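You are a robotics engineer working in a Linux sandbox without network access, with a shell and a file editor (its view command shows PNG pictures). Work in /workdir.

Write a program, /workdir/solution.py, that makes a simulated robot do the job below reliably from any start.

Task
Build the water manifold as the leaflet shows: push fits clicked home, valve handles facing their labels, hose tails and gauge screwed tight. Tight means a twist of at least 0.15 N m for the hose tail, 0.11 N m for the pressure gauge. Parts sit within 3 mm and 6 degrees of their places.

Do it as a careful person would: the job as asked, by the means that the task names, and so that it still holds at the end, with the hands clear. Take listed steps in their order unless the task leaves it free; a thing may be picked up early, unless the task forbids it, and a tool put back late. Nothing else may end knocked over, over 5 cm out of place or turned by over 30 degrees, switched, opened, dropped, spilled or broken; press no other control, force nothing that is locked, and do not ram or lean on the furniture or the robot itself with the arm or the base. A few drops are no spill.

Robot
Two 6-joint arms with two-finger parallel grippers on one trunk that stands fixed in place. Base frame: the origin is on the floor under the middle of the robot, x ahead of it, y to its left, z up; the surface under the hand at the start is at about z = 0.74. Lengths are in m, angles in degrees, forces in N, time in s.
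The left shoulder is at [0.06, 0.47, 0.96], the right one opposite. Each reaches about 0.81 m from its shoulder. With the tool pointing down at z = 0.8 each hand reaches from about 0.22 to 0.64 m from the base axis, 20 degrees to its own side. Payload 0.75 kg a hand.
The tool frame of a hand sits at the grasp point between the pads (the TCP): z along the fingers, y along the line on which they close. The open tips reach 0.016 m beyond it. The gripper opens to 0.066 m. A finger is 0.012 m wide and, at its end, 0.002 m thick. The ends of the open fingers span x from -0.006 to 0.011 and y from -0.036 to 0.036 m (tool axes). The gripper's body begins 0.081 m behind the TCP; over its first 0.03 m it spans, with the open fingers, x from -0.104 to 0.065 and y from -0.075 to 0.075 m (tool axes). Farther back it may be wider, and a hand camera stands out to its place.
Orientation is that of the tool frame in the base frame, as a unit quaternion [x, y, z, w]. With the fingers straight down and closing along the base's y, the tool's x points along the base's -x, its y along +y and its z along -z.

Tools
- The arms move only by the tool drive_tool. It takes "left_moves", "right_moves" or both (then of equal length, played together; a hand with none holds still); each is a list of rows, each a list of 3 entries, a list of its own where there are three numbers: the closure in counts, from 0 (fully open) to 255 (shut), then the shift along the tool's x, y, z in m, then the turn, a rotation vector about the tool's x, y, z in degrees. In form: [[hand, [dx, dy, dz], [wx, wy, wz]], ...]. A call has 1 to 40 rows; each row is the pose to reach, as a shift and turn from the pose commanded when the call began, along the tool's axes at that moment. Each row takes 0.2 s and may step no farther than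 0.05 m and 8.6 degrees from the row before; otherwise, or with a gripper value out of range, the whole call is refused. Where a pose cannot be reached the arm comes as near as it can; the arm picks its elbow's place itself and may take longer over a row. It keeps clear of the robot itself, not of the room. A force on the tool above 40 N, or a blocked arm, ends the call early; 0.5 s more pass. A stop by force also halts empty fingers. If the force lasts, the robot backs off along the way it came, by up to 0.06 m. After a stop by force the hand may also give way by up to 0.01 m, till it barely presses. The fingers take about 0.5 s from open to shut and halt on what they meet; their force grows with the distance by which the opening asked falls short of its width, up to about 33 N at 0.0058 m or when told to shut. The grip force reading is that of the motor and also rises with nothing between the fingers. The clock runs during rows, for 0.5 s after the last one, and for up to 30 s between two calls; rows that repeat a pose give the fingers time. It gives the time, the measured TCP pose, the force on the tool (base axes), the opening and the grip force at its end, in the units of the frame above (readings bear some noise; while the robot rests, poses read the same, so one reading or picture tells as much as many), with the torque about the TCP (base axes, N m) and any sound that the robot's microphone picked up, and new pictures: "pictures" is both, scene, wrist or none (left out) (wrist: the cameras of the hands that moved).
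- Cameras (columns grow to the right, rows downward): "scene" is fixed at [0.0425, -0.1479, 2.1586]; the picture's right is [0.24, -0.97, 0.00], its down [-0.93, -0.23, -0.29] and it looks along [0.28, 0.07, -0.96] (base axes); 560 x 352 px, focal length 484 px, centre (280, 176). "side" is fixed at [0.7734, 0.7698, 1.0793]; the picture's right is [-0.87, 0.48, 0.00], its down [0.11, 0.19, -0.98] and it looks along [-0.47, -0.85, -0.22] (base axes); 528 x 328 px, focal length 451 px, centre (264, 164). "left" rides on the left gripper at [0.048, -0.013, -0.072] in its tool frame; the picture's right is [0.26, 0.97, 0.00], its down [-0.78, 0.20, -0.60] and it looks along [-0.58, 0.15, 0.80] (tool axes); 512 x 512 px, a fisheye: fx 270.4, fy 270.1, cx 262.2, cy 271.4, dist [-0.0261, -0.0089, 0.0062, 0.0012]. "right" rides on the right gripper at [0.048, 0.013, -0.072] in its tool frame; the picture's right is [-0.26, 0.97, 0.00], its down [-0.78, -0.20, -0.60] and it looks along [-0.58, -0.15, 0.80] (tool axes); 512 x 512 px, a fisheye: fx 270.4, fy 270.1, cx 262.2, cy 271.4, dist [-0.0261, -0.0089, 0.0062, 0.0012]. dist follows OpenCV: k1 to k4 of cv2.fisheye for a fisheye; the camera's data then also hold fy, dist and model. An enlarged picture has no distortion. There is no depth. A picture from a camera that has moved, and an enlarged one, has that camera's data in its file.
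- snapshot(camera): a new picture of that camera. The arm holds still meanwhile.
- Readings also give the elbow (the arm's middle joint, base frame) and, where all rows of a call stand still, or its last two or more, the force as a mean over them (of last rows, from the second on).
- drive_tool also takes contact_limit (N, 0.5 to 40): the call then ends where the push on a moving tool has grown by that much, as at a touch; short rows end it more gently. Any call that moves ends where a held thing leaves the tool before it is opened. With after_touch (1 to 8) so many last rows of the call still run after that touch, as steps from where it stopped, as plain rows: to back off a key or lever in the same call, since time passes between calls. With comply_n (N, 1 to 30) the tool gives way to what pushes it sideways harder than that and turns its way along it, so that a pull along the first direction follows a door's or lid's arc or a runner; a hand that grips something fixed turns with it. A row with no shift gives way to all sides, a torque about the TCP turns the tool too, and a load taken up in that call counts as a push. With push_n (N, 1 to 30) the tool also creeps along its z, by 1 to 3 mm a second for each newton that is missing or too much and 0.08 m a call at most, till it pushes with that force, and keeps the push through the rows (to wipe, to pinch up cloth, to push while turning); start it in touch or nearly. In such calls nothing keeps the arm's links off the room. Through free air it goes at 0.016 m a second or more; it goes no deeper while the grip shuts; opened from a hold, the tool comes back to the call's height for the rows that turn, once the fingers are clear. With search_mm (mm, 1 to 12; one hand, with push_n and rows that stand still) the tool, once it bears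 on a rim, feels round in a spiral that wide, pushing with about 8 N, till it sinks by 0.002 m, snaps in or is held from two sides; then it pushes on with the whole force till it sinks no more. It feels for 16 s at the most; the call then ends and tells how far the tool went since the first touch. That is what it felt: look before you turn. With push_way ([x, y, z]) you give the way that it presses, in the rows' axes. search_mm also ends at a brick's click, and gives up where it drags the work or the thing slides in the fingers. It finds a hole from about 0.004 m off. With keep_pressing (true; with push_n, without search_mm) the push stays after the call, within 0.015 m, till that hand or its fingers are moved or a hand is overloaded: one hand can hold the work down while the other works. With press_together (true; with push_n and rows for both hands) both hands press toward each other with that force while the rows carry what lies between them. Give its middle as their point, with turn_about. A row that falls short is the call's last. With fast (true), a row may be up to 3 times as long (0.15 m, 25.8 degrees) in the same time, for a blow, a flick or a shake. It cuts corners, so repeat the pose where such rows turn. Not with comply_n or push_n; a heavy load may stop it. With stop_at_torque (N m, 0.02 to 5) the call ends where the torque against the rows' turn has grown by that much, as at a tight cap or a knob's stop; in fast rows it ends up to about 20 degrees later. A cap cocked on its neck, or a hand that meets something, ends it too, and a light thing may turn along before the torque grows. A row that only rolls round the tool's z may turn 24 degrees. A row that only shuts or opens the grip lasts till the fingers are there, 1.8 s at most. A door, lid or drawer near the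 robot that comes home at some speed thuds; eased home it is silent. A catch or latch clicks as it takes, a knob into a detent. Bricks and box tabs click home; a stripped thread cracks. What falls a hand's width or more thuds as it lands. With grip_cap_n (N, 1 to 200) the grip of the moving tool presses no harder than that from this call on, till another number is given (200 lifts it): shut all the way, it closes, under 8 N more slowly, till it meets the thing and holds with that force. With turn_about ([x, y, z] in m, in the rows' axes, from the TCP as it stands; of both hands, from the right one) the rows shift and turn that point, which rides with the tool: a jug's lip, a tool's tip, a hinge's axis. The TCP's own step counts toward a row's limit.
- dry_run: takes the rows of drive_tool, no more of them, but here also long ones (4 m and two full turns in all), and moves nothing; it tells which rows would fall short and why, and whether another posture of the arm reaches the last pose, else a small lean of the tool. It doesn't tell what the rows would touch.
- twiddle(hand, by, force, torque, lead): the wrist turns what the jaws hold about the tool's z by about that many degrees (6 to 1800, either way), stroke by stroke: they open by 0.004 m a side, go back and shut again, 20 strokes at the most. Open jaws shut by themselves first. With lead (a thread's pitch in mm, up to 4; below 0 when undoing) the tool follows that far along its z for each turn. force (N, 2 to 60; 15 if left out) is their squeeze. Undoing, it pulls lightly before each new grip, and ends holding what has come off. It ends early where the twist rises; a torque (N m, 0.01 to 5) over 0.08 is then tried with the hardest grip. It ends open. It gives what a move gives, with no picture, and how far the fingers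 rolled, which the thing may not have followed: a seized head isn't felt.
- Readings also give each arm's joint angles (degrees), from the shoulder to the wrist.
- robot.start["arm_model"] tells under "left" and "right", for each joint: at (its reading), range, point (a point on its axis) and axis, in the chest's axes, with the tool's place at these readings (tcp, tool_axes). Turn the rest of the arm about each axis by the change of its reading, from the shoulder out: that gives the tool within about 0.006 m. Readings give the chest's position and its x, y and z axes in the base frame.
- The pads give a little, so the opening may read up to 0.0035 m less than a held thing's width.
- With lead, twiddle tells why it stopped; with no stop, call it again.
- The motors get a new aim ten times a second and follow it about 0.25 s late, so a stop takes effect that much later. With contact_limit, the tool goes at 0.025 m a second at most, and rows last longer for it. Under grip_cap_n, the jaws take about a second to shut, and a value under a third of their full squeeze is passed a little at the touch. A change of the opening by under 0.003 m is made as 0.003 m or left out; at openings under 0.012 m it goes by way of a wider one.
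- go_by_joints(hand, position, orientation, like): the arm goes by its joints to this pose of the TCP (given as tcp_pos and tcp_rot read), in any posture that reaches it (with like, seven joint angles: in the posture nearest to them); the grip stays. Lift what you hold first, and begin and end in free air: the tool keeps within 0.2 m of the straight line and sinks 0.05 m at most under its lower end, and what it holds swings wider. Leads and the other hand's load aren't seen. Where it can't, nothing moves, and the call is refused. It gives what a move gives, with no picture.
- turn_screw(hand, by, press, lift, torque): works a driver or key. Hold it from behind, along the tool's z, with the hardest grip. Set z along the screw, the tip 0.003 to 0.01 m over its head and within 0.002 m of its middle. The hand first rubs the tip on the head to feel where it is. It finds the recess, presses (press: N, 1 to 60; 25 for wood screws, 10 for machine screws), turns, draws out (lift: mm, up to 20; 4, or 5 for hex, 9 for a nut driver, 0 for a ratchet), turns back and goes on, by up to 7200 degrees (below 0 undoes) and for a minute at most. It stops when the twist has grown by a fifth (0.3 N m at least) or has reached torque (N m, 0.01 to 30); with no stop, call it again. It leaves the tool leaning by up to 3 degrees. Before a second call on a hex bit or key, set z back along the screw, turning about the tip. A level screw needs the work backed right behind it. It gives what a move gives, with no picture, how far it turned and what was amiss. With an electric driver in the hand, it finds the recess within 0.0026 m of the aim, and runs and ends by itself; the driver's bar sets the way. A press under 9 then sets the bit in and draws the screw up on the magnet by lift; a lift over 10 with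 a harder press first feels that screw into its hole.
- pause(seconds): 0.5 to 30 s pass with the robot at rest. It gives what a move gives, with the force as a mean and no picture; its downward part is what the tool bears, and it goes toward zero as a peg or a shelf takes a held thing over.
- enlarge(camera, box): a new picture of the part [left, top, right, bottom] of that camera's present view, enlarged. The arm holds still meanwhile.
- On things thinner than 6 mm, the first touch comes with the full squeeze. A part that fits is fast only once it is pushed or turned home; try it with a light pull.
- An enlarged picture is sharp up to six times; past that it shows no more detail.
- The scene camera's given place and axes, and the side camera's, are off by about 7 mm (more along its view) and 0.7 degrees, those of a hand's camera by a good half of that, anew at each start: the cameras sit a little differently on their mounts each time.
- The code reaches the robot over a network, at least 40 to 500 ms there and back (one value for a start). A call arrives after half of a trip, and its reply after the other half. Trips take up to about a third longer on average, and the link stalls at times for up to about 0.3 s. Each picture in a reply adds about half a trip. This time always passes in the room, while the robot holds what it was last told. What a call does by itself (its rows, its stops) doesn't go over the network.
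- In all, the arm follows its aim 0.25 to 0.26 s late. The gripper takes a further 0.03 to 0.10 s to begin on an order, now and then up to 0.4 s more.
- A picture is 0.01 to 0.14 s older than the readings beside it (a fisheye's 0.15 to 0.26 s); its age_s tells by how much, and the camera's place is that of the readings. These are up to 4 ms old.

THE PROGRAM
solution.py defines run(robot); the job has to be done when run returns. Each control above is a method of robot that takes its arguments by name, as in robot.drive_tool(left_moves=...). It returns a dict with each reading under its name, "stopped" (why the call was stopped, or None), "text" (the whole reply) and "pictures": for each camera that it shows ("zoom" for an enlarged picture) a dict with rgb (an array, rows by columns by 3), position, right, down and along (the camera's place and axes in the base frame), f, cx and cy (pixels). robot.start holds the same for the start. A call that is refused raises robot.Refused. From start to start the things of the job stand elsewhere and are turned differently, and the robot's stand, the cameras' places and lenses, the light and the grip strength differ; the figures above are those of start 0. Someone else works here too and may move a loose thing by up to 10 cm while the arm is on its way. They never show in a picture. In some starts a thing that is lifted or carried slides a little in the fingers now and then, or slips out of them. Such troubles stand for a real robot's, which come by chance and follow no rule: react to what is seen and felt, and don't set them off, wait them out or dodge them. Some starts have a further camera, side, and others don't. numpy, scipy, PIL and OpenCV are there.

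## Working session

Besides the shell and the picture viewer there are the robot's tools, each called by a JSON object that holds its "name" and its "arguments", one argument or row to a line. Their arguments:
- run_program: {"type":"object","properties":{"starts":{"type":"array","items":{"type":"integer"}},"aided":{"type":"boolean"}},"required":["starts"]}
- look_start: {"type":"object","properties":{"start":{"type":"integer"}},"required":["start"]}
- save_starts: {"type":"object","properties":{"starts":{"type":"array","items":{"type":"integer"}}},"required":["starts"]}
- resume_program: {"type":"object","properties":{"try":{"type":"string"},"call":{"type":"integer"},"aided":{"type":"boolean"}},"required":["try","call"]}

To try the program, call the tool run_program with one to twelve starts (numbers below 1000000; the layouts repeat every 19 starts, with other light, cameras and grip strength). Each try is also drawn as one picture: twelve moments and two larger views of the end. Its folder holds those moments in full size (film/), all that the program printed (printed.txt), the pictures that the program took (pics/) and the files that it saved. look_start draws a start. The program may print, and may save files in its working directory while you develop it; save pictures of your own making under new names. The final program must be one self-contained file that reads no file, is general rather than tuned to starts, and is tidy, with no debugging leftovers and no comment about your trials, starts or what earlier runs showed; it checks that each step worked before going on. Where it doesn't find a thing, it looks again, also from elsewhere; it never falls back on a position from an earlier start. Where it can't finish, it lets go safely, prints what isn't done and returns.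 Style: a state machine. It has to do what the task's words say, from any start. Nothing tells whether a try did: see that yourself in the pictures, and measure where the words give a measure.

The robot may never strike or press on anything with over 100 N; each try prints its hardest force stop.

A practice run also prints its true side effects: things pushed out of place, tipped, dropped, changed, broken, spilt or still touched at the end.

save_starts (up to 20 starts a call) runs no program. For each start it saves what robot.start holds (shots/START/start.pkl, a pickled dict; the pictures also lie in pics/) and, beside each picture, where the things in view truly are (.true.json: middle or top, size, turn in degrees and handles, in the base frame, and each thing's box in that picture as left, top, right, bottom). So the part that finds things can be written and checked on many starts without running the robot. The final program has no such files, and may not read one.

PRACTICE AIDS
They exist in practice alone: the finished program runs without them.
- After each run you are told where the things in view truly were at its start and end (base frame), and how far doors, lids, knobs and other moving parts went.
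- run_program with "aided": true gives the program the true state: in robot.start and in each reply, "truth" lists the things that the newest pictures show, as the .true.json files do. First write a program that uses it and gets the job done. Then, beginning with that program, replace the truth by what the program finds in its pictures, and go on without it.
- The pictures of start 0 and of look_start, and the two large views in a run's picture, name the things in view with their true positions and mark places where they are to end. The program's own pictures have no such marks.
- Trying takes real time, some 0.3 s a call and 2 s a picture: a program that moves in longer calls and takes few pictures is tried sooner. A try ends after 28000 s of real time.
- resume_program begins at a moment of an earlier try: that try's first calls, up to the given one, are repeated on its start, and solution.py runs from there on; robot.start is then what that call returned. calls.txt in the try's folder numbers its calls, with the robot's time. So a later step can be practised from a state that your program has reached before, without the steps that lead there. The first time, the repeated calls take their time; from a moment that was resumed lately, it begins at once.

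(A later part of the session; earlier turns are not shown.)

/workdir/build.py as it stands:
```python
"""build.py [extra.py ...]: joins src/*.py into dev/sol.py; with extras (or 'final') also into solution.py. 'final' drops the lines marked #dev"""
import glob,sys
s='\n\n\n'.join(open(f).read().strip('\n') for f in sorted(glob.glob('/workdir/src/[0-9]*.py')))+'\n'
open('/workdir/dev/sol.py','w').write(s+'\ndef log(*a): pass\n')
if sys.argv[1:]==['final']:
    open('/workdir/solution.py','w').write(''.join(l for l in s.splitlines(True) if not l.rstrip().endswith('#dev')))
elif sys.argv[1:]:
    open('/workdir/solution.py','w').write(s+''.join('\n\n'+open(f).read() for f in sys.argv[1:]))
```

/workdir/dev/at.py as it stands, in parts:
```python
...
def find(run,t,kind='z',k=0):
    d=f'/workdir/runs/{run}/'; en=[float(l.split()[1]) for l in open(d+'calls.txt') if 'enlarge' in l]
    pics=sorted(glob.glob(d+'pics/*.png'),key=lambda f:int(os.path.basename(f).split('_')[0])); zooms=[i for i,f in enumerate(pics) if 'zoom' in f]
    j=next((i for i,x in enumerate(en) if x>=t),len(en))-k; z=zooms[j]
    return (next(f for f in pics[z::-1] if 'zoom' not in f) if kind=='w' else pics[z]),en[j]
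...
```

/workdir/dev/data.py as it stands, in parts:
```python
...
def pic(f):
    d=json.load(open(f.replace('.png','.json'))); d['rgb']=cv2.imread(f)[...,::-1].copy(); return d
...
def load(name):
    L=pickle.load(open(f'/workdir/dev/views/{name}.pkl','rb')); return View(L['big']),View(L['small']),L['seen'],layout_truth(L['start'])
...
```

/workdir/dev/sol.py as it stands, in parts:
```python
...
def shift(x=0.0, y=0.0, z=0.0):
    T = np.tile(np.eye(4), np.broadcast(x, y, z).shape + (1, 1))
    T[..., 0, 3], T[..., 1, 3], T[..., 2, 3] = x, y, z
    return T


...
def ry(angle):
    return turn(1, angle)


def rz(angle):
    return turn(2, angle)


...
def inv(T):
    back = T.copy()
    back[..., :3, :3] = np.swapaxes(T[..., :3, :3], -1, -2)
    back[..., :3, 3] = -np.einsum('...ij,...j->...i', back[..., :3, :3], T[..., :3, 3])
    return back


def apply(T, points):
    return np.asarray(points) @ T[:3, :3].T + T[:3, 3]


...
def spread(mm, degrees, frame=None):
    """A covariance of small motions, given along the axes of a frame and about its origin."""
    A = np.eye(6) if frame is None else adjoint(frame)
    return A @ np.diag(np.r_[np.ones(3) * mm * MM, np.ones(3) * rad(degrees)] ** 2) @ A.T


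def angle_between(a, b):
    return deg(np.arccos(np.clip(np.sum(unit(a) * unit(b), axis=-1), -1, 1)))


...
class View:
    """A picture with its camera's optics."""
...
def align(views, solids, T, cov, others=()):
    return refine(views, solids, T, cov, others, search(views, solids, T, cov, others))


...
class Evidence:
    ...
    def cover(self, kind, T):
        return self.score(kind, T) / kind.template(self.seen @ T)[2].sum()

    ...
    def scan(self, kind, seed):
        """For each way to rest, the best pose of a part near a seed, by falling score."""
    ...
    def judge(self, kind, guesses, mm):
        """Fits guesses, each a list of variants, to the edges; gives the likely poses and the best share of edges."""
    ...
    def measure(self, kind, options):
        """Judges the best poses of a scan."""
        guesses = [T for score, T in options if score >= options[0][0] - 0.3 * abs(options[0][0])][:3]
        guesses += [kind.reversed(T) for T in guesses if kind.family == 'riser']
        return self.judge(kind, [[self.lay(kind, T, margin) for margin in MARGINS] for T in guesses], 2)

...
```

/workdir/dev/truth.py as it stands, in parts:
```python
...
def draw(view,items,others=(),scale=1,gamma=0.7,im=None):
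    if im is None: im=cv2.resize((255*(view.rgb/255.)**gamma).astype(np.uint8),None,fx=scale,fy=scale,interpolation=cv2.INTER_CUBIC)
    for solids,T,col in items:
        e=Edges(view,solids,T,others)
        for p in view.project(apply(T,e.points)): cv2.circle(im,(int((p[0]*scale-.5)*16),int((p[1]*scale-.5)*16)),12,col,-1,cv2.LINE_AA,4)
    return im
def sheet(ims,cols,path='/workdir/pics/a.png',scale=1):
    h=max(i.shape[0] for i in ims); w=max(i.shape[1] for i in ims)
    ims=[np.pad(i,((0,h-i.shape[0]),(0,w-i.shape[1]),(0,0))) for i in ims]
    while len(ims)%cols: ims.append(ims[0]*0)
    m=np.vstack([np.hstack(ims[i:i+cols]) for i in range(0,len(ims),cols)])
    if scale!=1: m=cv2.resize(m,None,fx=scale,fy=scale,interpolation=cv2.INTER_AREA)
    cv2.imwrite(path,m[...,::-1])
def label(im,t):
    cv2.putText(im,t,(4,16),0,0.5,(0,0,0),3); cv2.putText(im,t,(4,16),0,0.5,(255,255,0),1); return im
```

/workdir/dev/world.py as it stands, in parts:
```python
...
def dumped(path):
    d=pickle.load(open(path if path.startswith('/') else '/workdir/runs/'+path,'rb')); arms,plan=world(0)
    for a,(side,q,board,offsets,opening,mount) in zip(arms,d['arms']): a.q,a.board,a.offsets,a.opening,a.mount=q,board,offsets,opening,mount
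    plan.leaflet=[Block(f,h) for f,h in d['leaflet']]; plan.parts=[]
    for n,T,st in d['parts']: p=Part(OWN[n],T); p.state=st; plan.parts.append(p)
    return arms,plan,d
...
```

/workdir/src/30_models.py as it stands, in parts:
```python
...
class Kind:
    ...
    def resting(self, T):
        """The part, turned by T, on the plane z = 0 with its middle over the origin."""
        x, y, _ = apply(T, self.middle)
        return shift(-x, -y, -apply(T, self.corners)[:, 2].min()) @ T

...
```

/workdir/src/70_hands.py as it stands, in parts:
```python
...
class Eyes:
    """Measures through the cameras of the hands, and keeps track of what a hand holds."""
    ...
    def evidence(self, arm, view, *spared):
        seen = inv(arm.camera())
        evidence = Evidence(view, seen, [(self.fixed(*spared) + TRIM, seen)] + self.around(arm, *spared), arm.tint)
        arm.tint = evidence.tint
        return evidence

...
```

```bash
cd /workdir; cat dev/at.py dev/data.py dev/world.py dev/ed.py; cat dev/log.py; ls runs/038_start6010 | head -50; cat dev/RESUME
```

```text
"""at.py cols scale run:t[:w|z[:k]] ... : a sheet of the zooms taken last before those times (k: so many earlier; w: the wide picture before it)"""
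import sys,cv2,numpy as np,glob,os
def find(run,t,kind='z',k=0):
    d=f'/workdir/runs/{run}/'; en=[float(l.split()[1]) for l in open(d+'calls.txt') if 'enlarge' in l]
    pics=sorted(glob.glob(d+'pics/*.png'),key=lambda f:int(os.path.basename(f).split('_')[0])); zooms=[i for i,f in enumerate(pics) if 'zoom' in f]
    j=next((i for i,x in enumerate(en) if x>=t),len(en))-k; z=zooms[j]
    return (next(f for f in pics[z::-1] if 'zoom' not in f) if kind=='w' else pics[z]),en[j]
if __name__=='__main__':
    cols=int(sys.argv[1]); sc=float(sys.argv[2]); ims=[]; run=None
    for a in sys.argv[3:]:
        r,t,kind,k=(a.split(':')+['',''])[:4]; run=r or run; f,t=find(run,float(t),kind,-int(k or 0))
        im=cv2.imread(f); im=(255*(im/255.)**0.6).astype(np.uint8); cv2.putText(im,f'{run[4:]} {os.path.basename(f)[:-4]} t{t:.0f}',(4,22),0,0.8,(0,255,255),2); ims.append(im)
    h=max(i.shape[0] for i in ims); w=max(i.shape[1] for i in ims)
    ims=[np.pad(i,((0,h-i.shape[0]),(0,w-i.shape[1]),(0,0))) for i in ims]
    while len(ims)%cols: ims.append(ims[0]*0)
    cv2.imwrite('/workdir/pics/a.png',cv2.resize(np.vstack([np.hstack(ims[i:i+cols]) for i in range(0,len(ims),cols)]),None,fx=sc,fy=sc,interpolation=cv2.INTER_AREA))
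"""collects the stitched overhead views of all runs into views/NAME.pkl"""
from truth import *
import os
os.makedirs('/workdir/dev/views',exist_ok=True)
def pic(f):
    d=json.load(open(f.replace('.png','.json'))); d['rgb']=cv2.imread(f)[...,::-1].copy(); return d
def layout_truth(s):
    out=[]
    files=glob.glob(f'/workdir/shots/{s%19}/pics/*.true.json')
    lists=[json.load(open(f))['things'] for f in files]
    lists+=[pickle.load(open(d+'/log.pkl','rb'))['truth'] for d in glob.glob('/workdir/runs/012_start*')+glob.glob('/workdir/runs/022_start*') if int(d.split('start')[1])%19==s%19]
    for l in lists:
        for x in l:
            if not any(y['name']==x['name'] and norm(np.subtract(x['centre'],y['centre']))<0.012 for y in out): out.append(x)
    return out
class Replay:
    def __init__(s,files): s.files=list(files)
    def enlarge(s,**k): return dict(pictures=dict(zoom=pic(s.files.pop(0))))
def load(name):
    L=pickle.load(open(f'/workdir/dev/views/{name}.pkl','rb')); return View(L['big']),View(L['small']),L['seen'],layout_truth(L['start'])
def asdict(v):
    r,d,a,p=v.stated[:3].T; return dict(rgb=v.rgb,f=v.focal[0],fy=v.focal[1],cx=v.centre[0],cy=v.centre[1],right=r,down=d,along=a,position=p)
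def names(): return sorted((os.path.basename(f)[:-4] for f in glob.glob('/workdir/dev/views/*.pkl')),key=int)
if __name__=='__main__':
  for d in sorted(glob.glob('/workdir/runs/0*_start*')):
    s=int(d.split('start')[1])
    if os.path.exists(f'/workdir/dev/views/{s}.pkl'): continue
    fs=sorted(glob.glob(d+'/pics/*.png'))
    sc=[i for i,f in enumerate(fs) if f.endswith('_scene.png') and not f.endswith('000_scene.png') and i+1<len(fs) and 'zoom' in fs[i+1]]
    if not sc or int(os.path.basename(d)[:3])<11: continue
    view=View(pic(fs[sc[0]])); seen=find_board(view)
    try: big=stitched_view(Replay([f for f in fs[sc[0]+1:] if 'zoom' in f]),'scene',view,seen)
    except Exception as e: print(d,e); continue
    pickle.dump(dict(big=asdict(big),small=asdict(view),seen=seen,start=s),open(f'/workdir/dev/views/{s}.pkl','wb'))
    print(s,s%19,big.rgb.shape,inv(seen)[:3,3].round(2),len([x for x in layout_truth(s) if x['name'] in NAMES]),any('leaflet' in x['name'] for x in layout_truth(s)))
from truth import *
import t18,sol
sol.log=lambda *a:None
WORLDS=pickle.load(open('/workdir/dev/worlds.pkl','rb')); OWN={k.name:k for k in KINDS}
def leaflet_blocks(L): return [box((0,30),(-215,215),(-10,305)).moved(L)]
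PL={}
def world(s):
    w=WORLDS[s]; arms=[Arm(t18.fake(s),side,w['B']) for side in('left','right')]
    plan=PL.setdefault(0,None) or Planner(arms); PL[0]=plan; plan.arms=arms; plan.leaflet=leaflet_blocks(w['L']); plan.parts=[Part(OWN[n],T) for n,T in w['parts']]
    for a in arms: a.q=PARKED.copy()
    return arms,plan
def dumped(path):
    d=pickle.load(open(path if path.startswith('/') else '/workdir/runs/'+path,'rb')); arms,plan=world(0)
    for a,(side,q,board,offsets,opening,mount) in zip(arms,d['arms']): a.q,a.board,a.offsets,a.opening,a.mount=q,board,offsets,opening,mount
    plan.leaflet=[Block(f,h) for f,h in d['leaflet']]; plan.parts=[]
    for n,T,st in d['parts']: p=Part(OWN[n],T); p.state=st; plan.parts.append(p)
    return arms,plan,d
SLOTS=[x for st in leaflet_steps() for x in st]
def sub(path,old,new,count=1):
    path='/workdir/src/'+path if '/' not in path else path
    s=open(path).read(); assert s.count(old)>=1,(path,old); open(path,'w').write(s.replace(old,new,count))
def between(path,a,b,new):
    path='/workdir/src/'+path if '/' not in path else path
    s=open(path).read(); i=s.index(a); j=s.index(b,i) if b else len(s); open(path,'w').write(s[:i]+new+s[j:])
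G,SH,F,M,A,P,S,H,B='00_geometry.py 10_shapes.py 20_fitting.py 30_models.py 40_arm.py 50_planning.py 60_survey.py 70_hands.py 80_builder.py'.split()
import sys,pickle,time,traceback
sys.path.insert(0,'/workdir/dev')
LOG=open('log.txt','w'); CLOCK=[0.0]; CALLS=[]; DEV={}
def log(*a): print(f'{CLOCK[0]:6.1f}',*a,file=LOG,flush=True)
def show(T):
    d=untwist(T); return f'{(d[:3]*1000).round(1)} {deg(d[3:]).round(1)}'
np.set_printoptions(suppress=True,linewidth=200,precision=3,legacy="1.25")
_take=Arm.take
def take(arm,reply):
    r=_take(arm,reply); CLOCK[0]=reply.get('t',CLOCK[0])
    if reply.get('stopped') and 'torque grew' not in reply['stopped']: log('STOP',reply['stopped'])
    for line in reply.get('text','').splitlines():
        if line.startswith('heard') or not line.startswith(('t:','left_','right_','chest','truth','stopped')) and line.strip() and 'joints allow' not in line: log('  TEXT',line[:200])
    CALLS.append((CLOCK[0],arm.side,getattr(arm,'command',None),arm.q,arm.force,arm.torque,arm.opening))
    return r
Arm.take=take
def state(arm,H,goal,t):
    T=arm.tool()@H.in_hand; log('   ',t,show(inv(shift(*goal[:3,3]))@T@inv(goal)@shift(*goal[:3,3])),'F',arm.force.round(1),'T',arm.torque.round(2))
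def tell(arm,part,what=''):
    tr=arm.reply.get('truth') or []
    for x in tr:
        if x['name']=='manifold pipe': DEV['B']=shift(x['centre'][0],x['centre'][1],0.74)@rz(wrap(2*(x['yaw']+90))/2)
    if not tr or 'B' not in DEV: return
    for x in tr:
        c=apply(inv(DEV['B']),x['centre'])
        if 'manifold' not in x['name'] and norm((c-part.middle)*[1,1,0.3])<0.02: what+=f" | {x['name'].split()[-1]} {(c*1000).round()} y{x['yaw']+90:.0f} t{x.get('tilt')}"
    log('  truth',what,'mine',(part.middle*1000).round())
FITS=[]
def note_fit(H,arm,view,part,T,T2,share):
    if share<0.55 and len(FITS)<24:
        import truth
        seen=inv(arm.camera()); o=H.around(arm,part)+[(H.fixed(part),seen)]
        FITS.append(truth.label(truth.draw(view,[(part.solids,seen@T,(255,0,0)),(part.solids,seen@T2,(0,255,0))],o,gamma=0.6),f'{CLOCK[0]:.0f} {part.kind.name} {share:.2f}'))
def dump_world(plan,name,**more):
    pickle.dump(dict(parts=[(p.kind.name,p.T,p.state) for p in plan.parts],leaflet=[(b.frame,b.half) for b in plan.leaflet],arms=[(a.side,a.q,a.board,a.offsets,a.opening,a.mount) for a in plan.arms],**more),open(f'{name}{CLOCK[0]:.0f}.pkl','wb'))
_path=Planner.path
def path_(plan,arm,goal,load=()):
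    t=time.process_time()
    try: r=_path(plan,arm,goal,load)
    except Trouble: dump_world(plan,'path',side=arm.side,goal=goal,load=load); raise
    if load or len(r)>2: log('    path',len(r),'top',arm.tool(r)[:,2,3].max().round(2),round(time.process_time()-t,1))
    return r
Planner.path=path_
_recover=Builder.recover
def recover(b): dump_world(b.plan,'trouble',in_hand=b.hands.in_hand); return _recover(b)
Builder.recover=recover
class Counted:
    """counts the calls, so that a checkpoint knows where to resume"""
    def __init__(self,robot): self._r=robot; self.start=robot.start; self.Refused=robot.Refused; self.n=0
    def __getattr__(self,name):
        f=getattr(self._r,name)
        def g(**k): r=f(**k); self.n+=1; return r
        return g
_choose=Builder.choose
def choose(b):
    done=sum(s.done for s in b.slots)
    if done>=DEV.get('stop',99): return b.finish
    if done!=DEV.get('done') and all(a.mount is not None for a in b.arms):
        DEV['done']=done; P=b.plan.parts
        st=dict(parts=[(p.kind.name,p.T,p.state,p.others) for p in P],slots=[(P.index(s.part) if s.part else None,s.done,s.turned) for s in b.slots],
            arms=[{k:v for k,v in vars(a).items() if k not in('robot','reply')} for a in b.arms],leaflet=[(x.frame,x.half) for x in b.plan.leaflet],sightings=b.sightings,
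            start={k:v for k,v in b.robot.start.items()},B=DEV.get('B'),n=b.robot.n)
        st['start']['pictures']={k:{} for k in st['start']['pictures']}
        pickle.dump(st,open(f'ck{done}.pkl','wb')); log('CHECKPOINT',done,'call',b.robot.n)
    return _choose(b)
Builder.choose=choose
def resumed(robot,path):
    path,*stop=path.split(); DEV['stop']=int((stop+[99])[0])
    st=pickle.load(open(path,'rb')); now=robot.pause(seconds=0.5); robot.start=dict(st['start']); robot.n+=st['n']; b=Builder(robot); own={k.name:k for k in KINDS}
    for n,T,state,others in st['parts']: p=Part(own[n],T,*others); p.state=state; b.plan.parts.append(p)
    for s,(i,done,turned) in zip(b.slots,st['slots']): s.part,s.done,s.turned=None if i is None else b.plan.parts[i],done,turned
    for a,v in zip(b.arms,st['arms']): vars(a).update(v); a.take(now)
    b.plan.leaflet=[Block(f,h) for f,h in st['leaflet']]; b.leaflet=b.plan.leaflet[0].frame@shift(-15*MM,0,-147.5*MM); b.sightings=st['sightings']; b.start=b.choose; b.vetted=set(b.loose())
    if st['B'] is not None: DEV['B']=st['B']
    return b
def run(robot):
    import truth,os
    t0=time.process_time(); w0=time.time(); robot=Counted(robot)
    for x in robot.start.get('truth') or []:
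        if x['name']=='manifold pipe': DEV['B']=shift(x['centre'][0],x['centre'][1],0.74)
    try: (resumed(robot,open('/workdir/dev/RESUME').read().strip()) if robot.start.get('t',1)>1 else Builder(robot)).run()
    except Exception: log(traceback.format_exc()); print(traceback.format_exc()[-600:])
    log('cpu',round(time.process_time()-t0),'wall',round(time.time()-w0))
    pickle.dump(CALLS,open('calls.pkl','wb'))
    if FITS: truth.sheet(FITS,4,'fits.png',0.6)
calls.pkl
calls.txt
ck0.pkl
ck1.pkl
ck10.pkl
ck11.pkl
ck12.pkl
ck13.pkl
ck14.pkl
ck2.pkl
ck3.pkl
ck4.pkl
ck5.pkl
ck6.pkl
ck7.pkl
ck8.pkl
ck9.pkl
film
film.png
fits.png
log.txt
pics
printed.txt
solution.py
trouble372.pkl
trouble392.pkl
trouble459.pkl
trouble483.pkl
trouble517.pkl
trouble541.pkl
trouble571.pkl
trouble602.pkl
/workdir/dev/ck_6006_7.pkl 8
```

```bash
cd /workdir; cat dev/lg.sh; bash dev/lg.sh 038_start6010 430 640 'locate|again|TROUBLE|found|leg|pick|held|truth|tell' 190 | head -90
```

```text
#!/bin/bash
# lg.sh run from to [pattern]: a run's log between two times
awk -v a=$2 -v b=$3 '$1>=a && $1<=b' /workdir/runs/$1/log.txt | grep -v "joints allow" | grep -E "${4:-.}" | sed -E 's/np.float64\(([^)]*)\)/\1/g; s/\| pipe \[[^]]*46.\] y-90.0 t0//; s/ +/ /g; s/\[ /[/g; s/\. / /g; s/\.\]/]/g' | cut -c1-${5:-170}
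 450.4 locate yellow valve [(0.85, 0.36), (0.81, 0.31), (0.76, 0.3), (0.65, 0.35), (0.63, 0.33)] 0.5 [1.4 0.2 0.4] [-1.3 -0.3 2.1]
 450.4 again [(0.84, 0.36), (0.28, 0.22)] 0.48 [1.3 0.6 0.8] [-0.8 -1.8 2.4]
 450.4 truth | valve [24 207 47] y12 t31 mine [35 205 42]
 457.3 pick yellow valve left width 0.0334 0.0286 32.8
 459.0 held yellow valve 0.27 342 [1.6 -0.6 -0.4] [1.1 -8.7 1.6]
 459.0 held yellow valve 0.28 340 [2.1 -0.3 3.6] [2.2 -13.6 1.6]
 459.0 TROUBLE the yellow valve is not seen in the hand
 470.5 found yellow valve 202 0.53 0.34 [32 198 56]
 470.5 == leg yellow valve 5.0 left True [32 198 56] [12 -42 134]
 470.5 ## pick yellow valve
 482.7 locate yellow valve [(0.53, 0.29), (0.49, 0.32)] 0.24 [-0.9 1.4 -1 ] [1.2 2.5 10.3]
 482.7 again [(0.71, 0.36), (0.64, 0.33), (0.49, 0.34)] 0.47 [-1.2 1.8 -10.1] [-93 16.2 3.4]
 482.7 truth | valve [23 207 47] y13 t30 mine [30 199 46]
 482.7 locate yellow valve [(0.73, 0.37)] 0.46 [-0.3 -0.8 0.1] [-1.6 -2.1 0.5]
 482.7 again [(0.75, 0.34), (0.75, 0.39), (0.73, 0.33)] 0.53 [1.6 7.4 -2.2] [175.3 -16.4 -31.5]
 482.7 TROUBLE the yellow valve is not where it was seen
 492.9 found yellow valve 198 0.52 0.35 [32 197 56]
 492.9 == leg yellow valve 5.0 left True [32 197 56] [12 -42 134]
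 492.9 ## pick yellow valve
 505.2 locate yellow valve [(0.92, 0.42), (0.67, 0.36)] 0.52 [-0 7.7 -3.9] [-7.3 0.3 -1.4]
 505.2 again [(0.93, 0.4), (0.92, 0.45), (0.58, 0.29)] 0.53 [-0.6 6.1 -5.5] [-6 -0.6 -5.8]
 505.2 truth | valve [23 207 47] y13 t30 mine [31 203 51]
 505.2 locate yellow valve [(0.9, 0.42)] 0.48 [-0.8 -1.2 -0.4] [1.6 -2.3 -0.7]
 505.2 again [(0.92, 0.37), (0.91, 0.4), (0.9, 0.36)] 0.59 [2.3 -2.4 -8.2] [-81.8 5.9 14 ]
 505.2 truth | valve [23 207 47] y13 t30 mine [33 201 43]
 505.2 locate yellow valve [(0.93, 0.37)] 0.56 [-0.1 0.7 0.8] [0.3 0.1 0.6]
 505.2 again [(0.96, 0.38), (0.89, 0.41), (0.66, 0.37)] 0.58 [-0.2 1.3 1.4] [0.7 0.2 0.9]
 505.2 truth | valve [23 207 47] y13 t30 mine [33 202 44]
 517.2 locate yellow valve [(0.78, 0.35)] 0.43 [-1.7 -1.9 2 ] [-5.7 -4.3 -10.1]
 517.2 again [(1.13, 0.44), (0.83, 0.37), (-0.04, 0.17)] 0.71 [39.5 -232.4 -1.1] [60.1 79.6 72.1]
 517.2 truth mine [73 -30 43]
 517.2 locate yellow valve [(-0.6, 0.42)] -1.02 [-1.7 -1.3 -0.5] [1.9 -1.4 -0.2]
 517.2 again [(-0.68, 0.38)] -1.05 [-1.7 -1.1 -0.5] [2.4 -1.4 16.7]
 517.2 TROUBLE the yellow valve is not where it was seen
 540.8 found yellow valve 661 0.76 0.53 [1177 -60 32]
 540.8 TROUBLE there is no way to take it
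 545.6 found yellow valve 259 0.52 0.46 [35 209 51]
 545.6 == leg yellow valve 4.1 left True [35 209 51] [12 -42 134]
 545.6 ## pick yellow valve
 558.0 locate yellow valve [(0.76, 0.34), (0.75, 0.34), (0.69, 0.32), (0.57, 0.4), (0.53, 0.35)] 0.45 [0.6 6.5 -0.6] [7.2 4.4 -5.6]
 558.0 again [(0.91, 0.43), (0.83, 0.41), (-0.13, 0.13)] 0.6 [-1.9 -0.2 -6 ] [-141.3 -86.8 -2.6]
 558.0 truth | valve [23 207 47] y13 t30 mine [33 208 45]
 564.8 locate yellow valve [(0.48, 0.41)] 0.17 [-0.1 -0.1 -0.9] [-0.7 -0.6 -0.2]
 564.8 again [(0.48, 0.4), (-0.17, 0.0), (-0.24, 0.0)] 0.17 [-0.2 -0.2 -1.2] [-0.6 -1.9 5.2]
 564.8 truth | valve [23 207 47] y13 t30 mine [33 208 44]
 570.6 locate yellow valve [(0.65, 0.34)] 0.41 [-0.9 -3.2 1.1] [1.9 1.2 3.5]
 570.6 again [(0.81, 0.32), (0.58, 0.29), (0.32, 0.23)] 0.51 [-2.4 -13.9 -0.4] [66.8 31.8 -28.2]
 570.6 TROUBLE the yellow valve is not where it was seen
 578.5 found yellow valve 178 0.5 0.33 [32 197 56]
 578.5 == leg yellow valve 5.0 left True [32 197 56] [12 -42 134]
 578.5 ## pick yellow valve
 590.7 locate yellow valve [(0.95, 0.44), (0.68, 0.36), (0.46, 0.31)] 0.52 [-0.2 7.8 -4.2] [-7.1 0 -1.4]
 590.7 again [(0.97, 0.44), (0.91, 0.45), (0.53, 0.28)] 0.53 [-0.1 8.8 -6.1] [-0.1 -0.4 -1.3]
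 590.7 truth | valve [23 207 47] y13 t30 mine [32 206 50]
 590.7 locate yellow valve [(0.97, 0.43)] 0.54 [-0.9 0.5 -0.3] [4.7 -3.3 3.1]
 590.7 again [(1.09, 0.5), (0.98, 0.38), (0.68, 0.34)] 0.59 [-0.5 2.6 -1.3] [14.8 -4.4 10.7]
 590.7 truth | valve [23 207 47] y13 t30 mine [31 209 49]
 602.5 TROUBLE the fingers did not close on the yellow valve
 607.8 found yellow valve 284 0.52 0.49 [47 193 55]
 607.8 == leg yellow valve 5.0 left True [47 193 55] [12 -42 134]
 607.8 ## pick yellow valve
 621.6 locate yellow valve [(0.46, 0.29), (0.37, 0.27)] 0.17 [-5.4 5 0.3] [-4.2 -4.1 -1.7]
 621.6 again [(0.97, 0.49), (0.39, 0.26)] 0.6 [-1.4 14.6 -13.3] [81.4 -0.2 -20.5]
 621.6 truth | valve [37 205 45] y-67 t65 mine [45 208 42]
 621.6 locate yellow valve [(1.19, 0.71)] 0.58 [-0.2 -2.9 -0.6] [-6.5 -1 2.9]
 621.6 truth | valve [37 205 45] y-67 t65 mine [45 205 41]
 629.0 locate yellow valve [(1.11, 0.7)] 0.52 [-2.1 -2.1 -0.1] [-1.6 -0.6 2.1]
 629.0 truth | valve [37 205 45] y-67 t65 mine [43 203 41]
 637.1 pick yellow valve left width 0.039 0.0367 33.0
 638.8 held yellow valve 0.75 293 [0.3 0.1 0.5] [-0.8 1 -0.4]
```

```bash
cd /workdir; python build.py; cat > dev/t70.py <<'EOF'
from world import *
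from at import find
from data import pic
import time,truth
run='038_start6010'
arms,plan,d=dumped(run+'/trouble459.pkl'); CALLS=pickle.load(open(f'/workdir/runs/{run}/calls.pkl','rb'))
eyes=Eyes(None,plan)
part=[p for p in plan.parts if p.kind.name=='yellow valve'][0]; part.state='loose'; kind=part.kind
ims=[]
for t in (450.6,482.9,505.4,517.4,558.2,565,570.8,590.9,621.8):
    f,tt=find(run,t); view=View(pic(f)); 
    c=[c for c in CALLS if c[0]<=tt][-1]; arm=[a for a in arms if a.side==c[1]][0]; arm.q=c[3]; arm.opening=c[6]
    close=eyes.evidence(arm,view,part)
    t0=time.process_time()
    seeds=close.seeds(kind)[:2]
    options=[close.measure(kind,close.scan(kind,s)) for s in seeds]
    poses,share=close.judge(kind,[[found[0] for found,_ in options]],2)
    t1=time.process_time()
    keep=kind.rests
    kind.rests=[kind.resting(ry(a)@rz(r)) for a in (25,50,70,110,130,155) for r in range(0,360,45)]
    opts=sorted((o for s in seeds[:1] for o in close.scan(kind,s)),key=lambda o:-o[0])
    kind.rests=keep
    t2=time.process_time()
    fits=[]
    for sc,T in opts[:5]:
        fit=align([view],kind.solids,close.seen@T,spread(3,12,shift(*kind.middle)),close.bodies)
        fit=align([view],kind.solids,fit.T,spread(2,6,shift(*kind.middle)),close.bodies)
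        T=inv(close.seen)@fit.T; fits.append((fit.share,close.cover(kind,T),T,sc))
    t3=time.process_time()
    print(t,arm.side,'plain',round(share,2),round(t1-t0,1),round(t2-t1,1),round(t3-t2,1))
    for sh,cv,T,sc in fits: print('     ',round(sc),round(sh,2),round(cv,2),(apply(T,kind.middle)*1000).round(),'tilt',angle_between(T[:3,2],[0,0,1]).round())
    b=max(fits,key=lambda f:f[0]+f[1])
    ims.append(truth.label(truth.draw(view,[(kind.solids,close.seen@b[2],(0,255,0))],close.bodies,gamma=0.6),f'{t} {b[0]:.2f}'))
truth.sheet(ims,3,'/workdir/pics/a.png',0.7)
EOF
cd dev; OMP_NUM_THREADS=1 timeout 560 python t70.py
```

```text
450.6 left plain 0.3 1.7 0.3 0.6
      1208 0.31 0.3 [ 32. 215.  51.] tilt 109.0
      1109 0.32 0.27 [ 27. 223.  59.] tilt 39.0
      1098 0.33 0.26 [ 30. 216.  53.] tilt 65.0
      1093 0.29 0.25 [ 27. 225.  60.] tilt 71.0
      1078 0.51 0.42 [ 32. 210.  49.] tilt 55.0
482.9 left plain 0.33 1.4 0.2 0.6
      1457 0.35 0.45 [ 31. 215.  50.] tilt 117.0
      1448 0.38 0.34 [ 32. 210.  47.] tilt 134.0
      1441 0.55 0.54 [ 32. 209.  48.] tilt 42.0
      1438 0.42 0.41 [ 31. 210.  49.] tilt 54.0
      1349 0.39 0.22 [ 28. 223.  68.] tilt 149.0
505.4 left plain 0.45 1.6 0.2 0.7
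      1362 0.4 0.4 [ 31. 209.  47.] tilt 118.0
      1309 0.37 0.42 [ 23. 224.  60.] tilt 161.0
      1275 0.51 0.49 [ 30. 215.  53.] tilt 36.0
      1247 0.56 0.54 [ 31. 209.  49.] tilt 54.0
      1244 0.24 0.2 [ 22. 212.  53.] tilt 37.0
517.4 left plain 0.43 1.0 0.3 0.6
      1621 0.44 0.59 [58.  5. 46.] tilt 2.0
      1616 0.48 0.59 [59.  6. 49.] tilt 19.0
      1610 0.38 0.41 [ 57. -17.  48.] tilt 143.0
      1610 0.34 0.55 [ 67. -13.  41.] tilt 59.0
      1605 0.3 0.53 [  80. -139.   38.] tilt 107.0
558.2 left plain 0.43 1.3 0.2 0.6
      926 0.37 0.36 [ 32. 210.  46.] tilt 130.0
      887 0.38 0.38 [ 31. 201.  54.] tilt 68.0
      879 0.34 0.32 [ 36. 212.  47.] tilt 77.0
      857 0.38 0.29 [ 34. 211.  47.] tilt 124.0
      851 0.41 0.47 [ 36. 222.  53.] tilt 159.0
565 left plain 0.25 0.7 0.2 0.3
      1384 0.26 -0.18 [ 32. 320.  52.] tilt 81.0
      1212 0.27 -0.34 [ 33. 318.  50.] tilt 81.0
      1124 0.13 -0.33 [ 37. 326.  47.] tilt 106.0
      1103 0.08 -0.2 [ 48. 332.  44.] tilt 110.0
      1000 0.13 -0.22 [ 36. 323.  46.] tilt 125.0
570.8 left plain 0.32 1.8 0.2 0.6
      1407 0.33 0.39 [ 31. 214.  51.] tilt 114.0
      1380 0.53 0.55 [ 32. 208.  50.] tilt 39.0
      1367 0.35 0.3 [ 32. 210.  49.] tilt 132.0
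      1298 0.51 0.54 [ 32. 209.  50.] tilt 38.0
      1241 0.28 0.39 [ 31. 214.  55.] tilt 84.0
590.9 left plain 0.46 1.6 0.2 0.5
      1385 0.33 0.43 [ 31. 211.  49.] tilt 113.0
      1326 0.37 0.38 [ 23. 223.  60.] tilt 159.0
      1317 0.29 0.38 [ 23. 211.  43.] tilt 105.0
      1292 0.5 0.47 [ 29. 215.  53.] tilt 36.0
      1271 0.24 0.33 [ 22. 217.  47.] tilt 57.0
621.8 left plain 0.49 1.1 0.2 0.5
      1189 0.4 0.46 [ 42. 203.  41.] tilt 105.0
      1110 0.76 0.55 [ 44. 202.  40.] tilt 64.0
      1105 0.73 0.58 [ 44. 203.  41.] tilt 66.0
      1028 0.35 0.41 [ 45. 216.  49.] tilt 151.0
      999 0.33 0.49 [ 42. 196.  34.] tilt 120.0
```

View /workdir/pics/a.png

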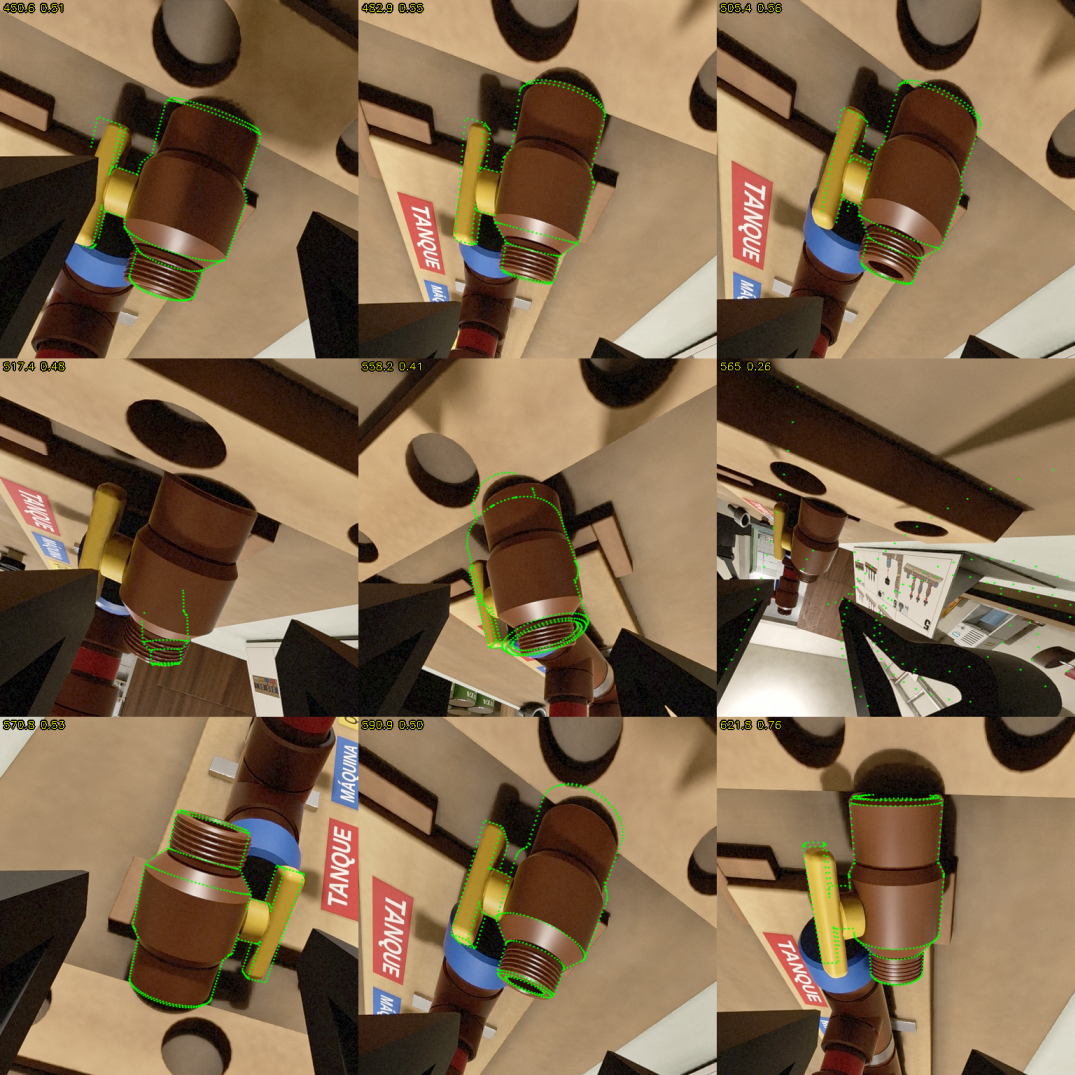

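```bash
cd /workdir; python - <<'EOF'
s=open('dev/t70.py').read()
a=s.index("    for sc,T in opts[:5]:"); b=s.index("    t3=")
s=s[:a]+'''    for sc,T in opts[:6]:
        S=close.seen@T; best=None
        for k in range(4):
            fit=align([view],kind.solids,S,spread(4,12,shift(*kind.middle)),close.bodies)
            S=fit.T
            if best is None or fit.share>best.share: best=fit
        fit=best
        T=inv(close.seen)@fit.T; fits.append((fit.share,close.cover(kind,T),T,sc))
'''+s[b:]
open('dev/t70.py','w').write(s)
EOF
cd dev; OMP_NUM_THREADS=1 timeout 560 python t70.py
```

```text
450.6 left plain 0.3 1.3 0.2 1.4
      1208 0.32 0.28 [ 32. 215.  51.] tilt 103.0
      1109 0.7 0.44 [ 33. 209.  48.] tilt 31.0
      1098 0.65 0.36 [ 33. 208.  48.] tilt 31.0
      1093 0.33 0.4 [ 26. 216.  54.] tilt 62.0
      1078 0.65 0.43 [ 33. 207.  46.] tilt 32.0
      1038 0.35 0.3 [ 25. 224.  56.] tilt 164.0
482.9 left plain 0.33 1.3 0.2 1.3
      1457 0.34 0.45 [ 31. 216.  51.] tilt 115.0
      1448 0.41 0.42 [ 32. 210.  47.] tilt 134.0
      1441 0.7 0.6 [ 32. 208.  47.] tilt 28.0
      1438 0.59 0.47 [ 32. 209.  48.] tilt 27.0
      1349 0.4 0.23 [ 28. 223.  68.] tilt 148.0
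      1273 0.68 0.59 [ 32. 209.  48.] tilt 29.0
505.4 left plain 0.45 1.6 0.2 1.5
      1362 0.43 0.37 [ 31. 208.  47.] tilt 123.0
      1309 0.38 0.32 [ 22. 225.  64.] tilt 154.0
      1275 0.73 0.6 [ 32. 209.  48.] tilt 28.0
      1247 0.58 0.62 [ 31. 208.  49.] tilt 53.0
      1244 0.38 0.5 [ 23. 217.  48.] tilt 62.0
      1241 0.31 0.42 [ 25. 209.  40.] tilt 104.0
517.4 left plain 0.43 0.8 0.2 0.9
      1621 0.41 0.61 [58.  5. 46.] tilt 4.0
      1616 0.52 0.55 [58.  5. 50.] tilt 21.0
      1610 0.44 0.25 [ 62. -25.  61.] tilt 73.0
      1610 0.38 0.57 [ 69. -12.  41.] tilt 57.0
      1605 0.47 0.49 [  81. -139.   48.] tilt 94.0
      1590 0.29 0.69 [ 78. -41.  33.] tilt 108.0
558.2 left plain 0.43 1.0 0.2 1.2
      926 0.4 0.41 [ 32. 209.  45.] tilt 131.0
      887 0.45 0.38 [ 30. 199.  56.] tilt 59.0
      879 0.32 0.25 [ 37. 213.  50.] tilt 81.0
      857 0.4 0.32 [ 32. 207.  44.] tilt 129.0
      851 0.5 0.56 [ 35. 218.  50.] tilt 161.0
      819 0.44 0.4 [ 33. 210.  49.] tilt 146.0
565 left plain 0.25 0.7 0.2 0.5
      1384 0.24 -0.22 [ 31. 318.  43.] tilt 100.0
      1212 0.2 -0.31 [ 31. 321.  48.] tilt 87.0
      1124 0.2 -0.31 [ 40. 332.  47.] tilt 116.0
      1103 0.27 -0.21 [ 49. 329.  47.] tilt 108.0
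      1000 0.29 -0.36 [ 40. 306.  56.] tilt 107.0
      331 0.22 -0.16 [ 24. 321.  54.] tilt 111.0
570.8 left plain 0.32 1.6 0.2 1.3
      1407 0.34 0.41 [ 31. 214.  52.] tilt 113.0
      1380 0.71 0.55 [ 32. 208.  49.] tilt 29.0
      1367 0.41 0.31 [ 32. 208.  46.] tilt 133.0
      1298 0.71 0.55 [ 32. 208.  49.] tilt 29.0
      1241 0.37 0.52 [ 32. 204.  48.] tilt 91.0
      1227 0.49 0.44 [ 32. 209.  50.] tilt 42.0
590.9 left plain 0.46 1.5 0.2 1.2
      1385 0.42 0.4 [ 31. 209.  47.] tilt 121.0
      1326 0.42 0.4 [ 22. 225.  64.] tilt 151.0
      1317 0.32 0.41 [ 24. 210.  40.] tilt 105.0
      1292 0.81 0.56 [ 32. 209.  49.] tilt 30.0
      1271 0.4 0.48 [ 30. 212.  54.] tilt 86.0
      1206 0.44 0.39 [ 31. 209.  47.] tilt 122.0
621.8 left plain 0.49 1.1 0.2 1.3
      1189 0.35 0.43 [ 43. 206.  44.] tilt 105.0
      1110 0.76 0.57 [ 44. 202.  40.] tilt 64.0
      1105 0.82 0.59 [ 44. 202.  40.] tilt 64.0
      1028 0.38 0.44 [ 45. 216.  48.] tilt 149.0
      999 0.34 0.47 [ 42. 196.  33.] tilt 121.0
      884 0.33 0.3 [ 49. 229.  54.] tilt 25.0
```

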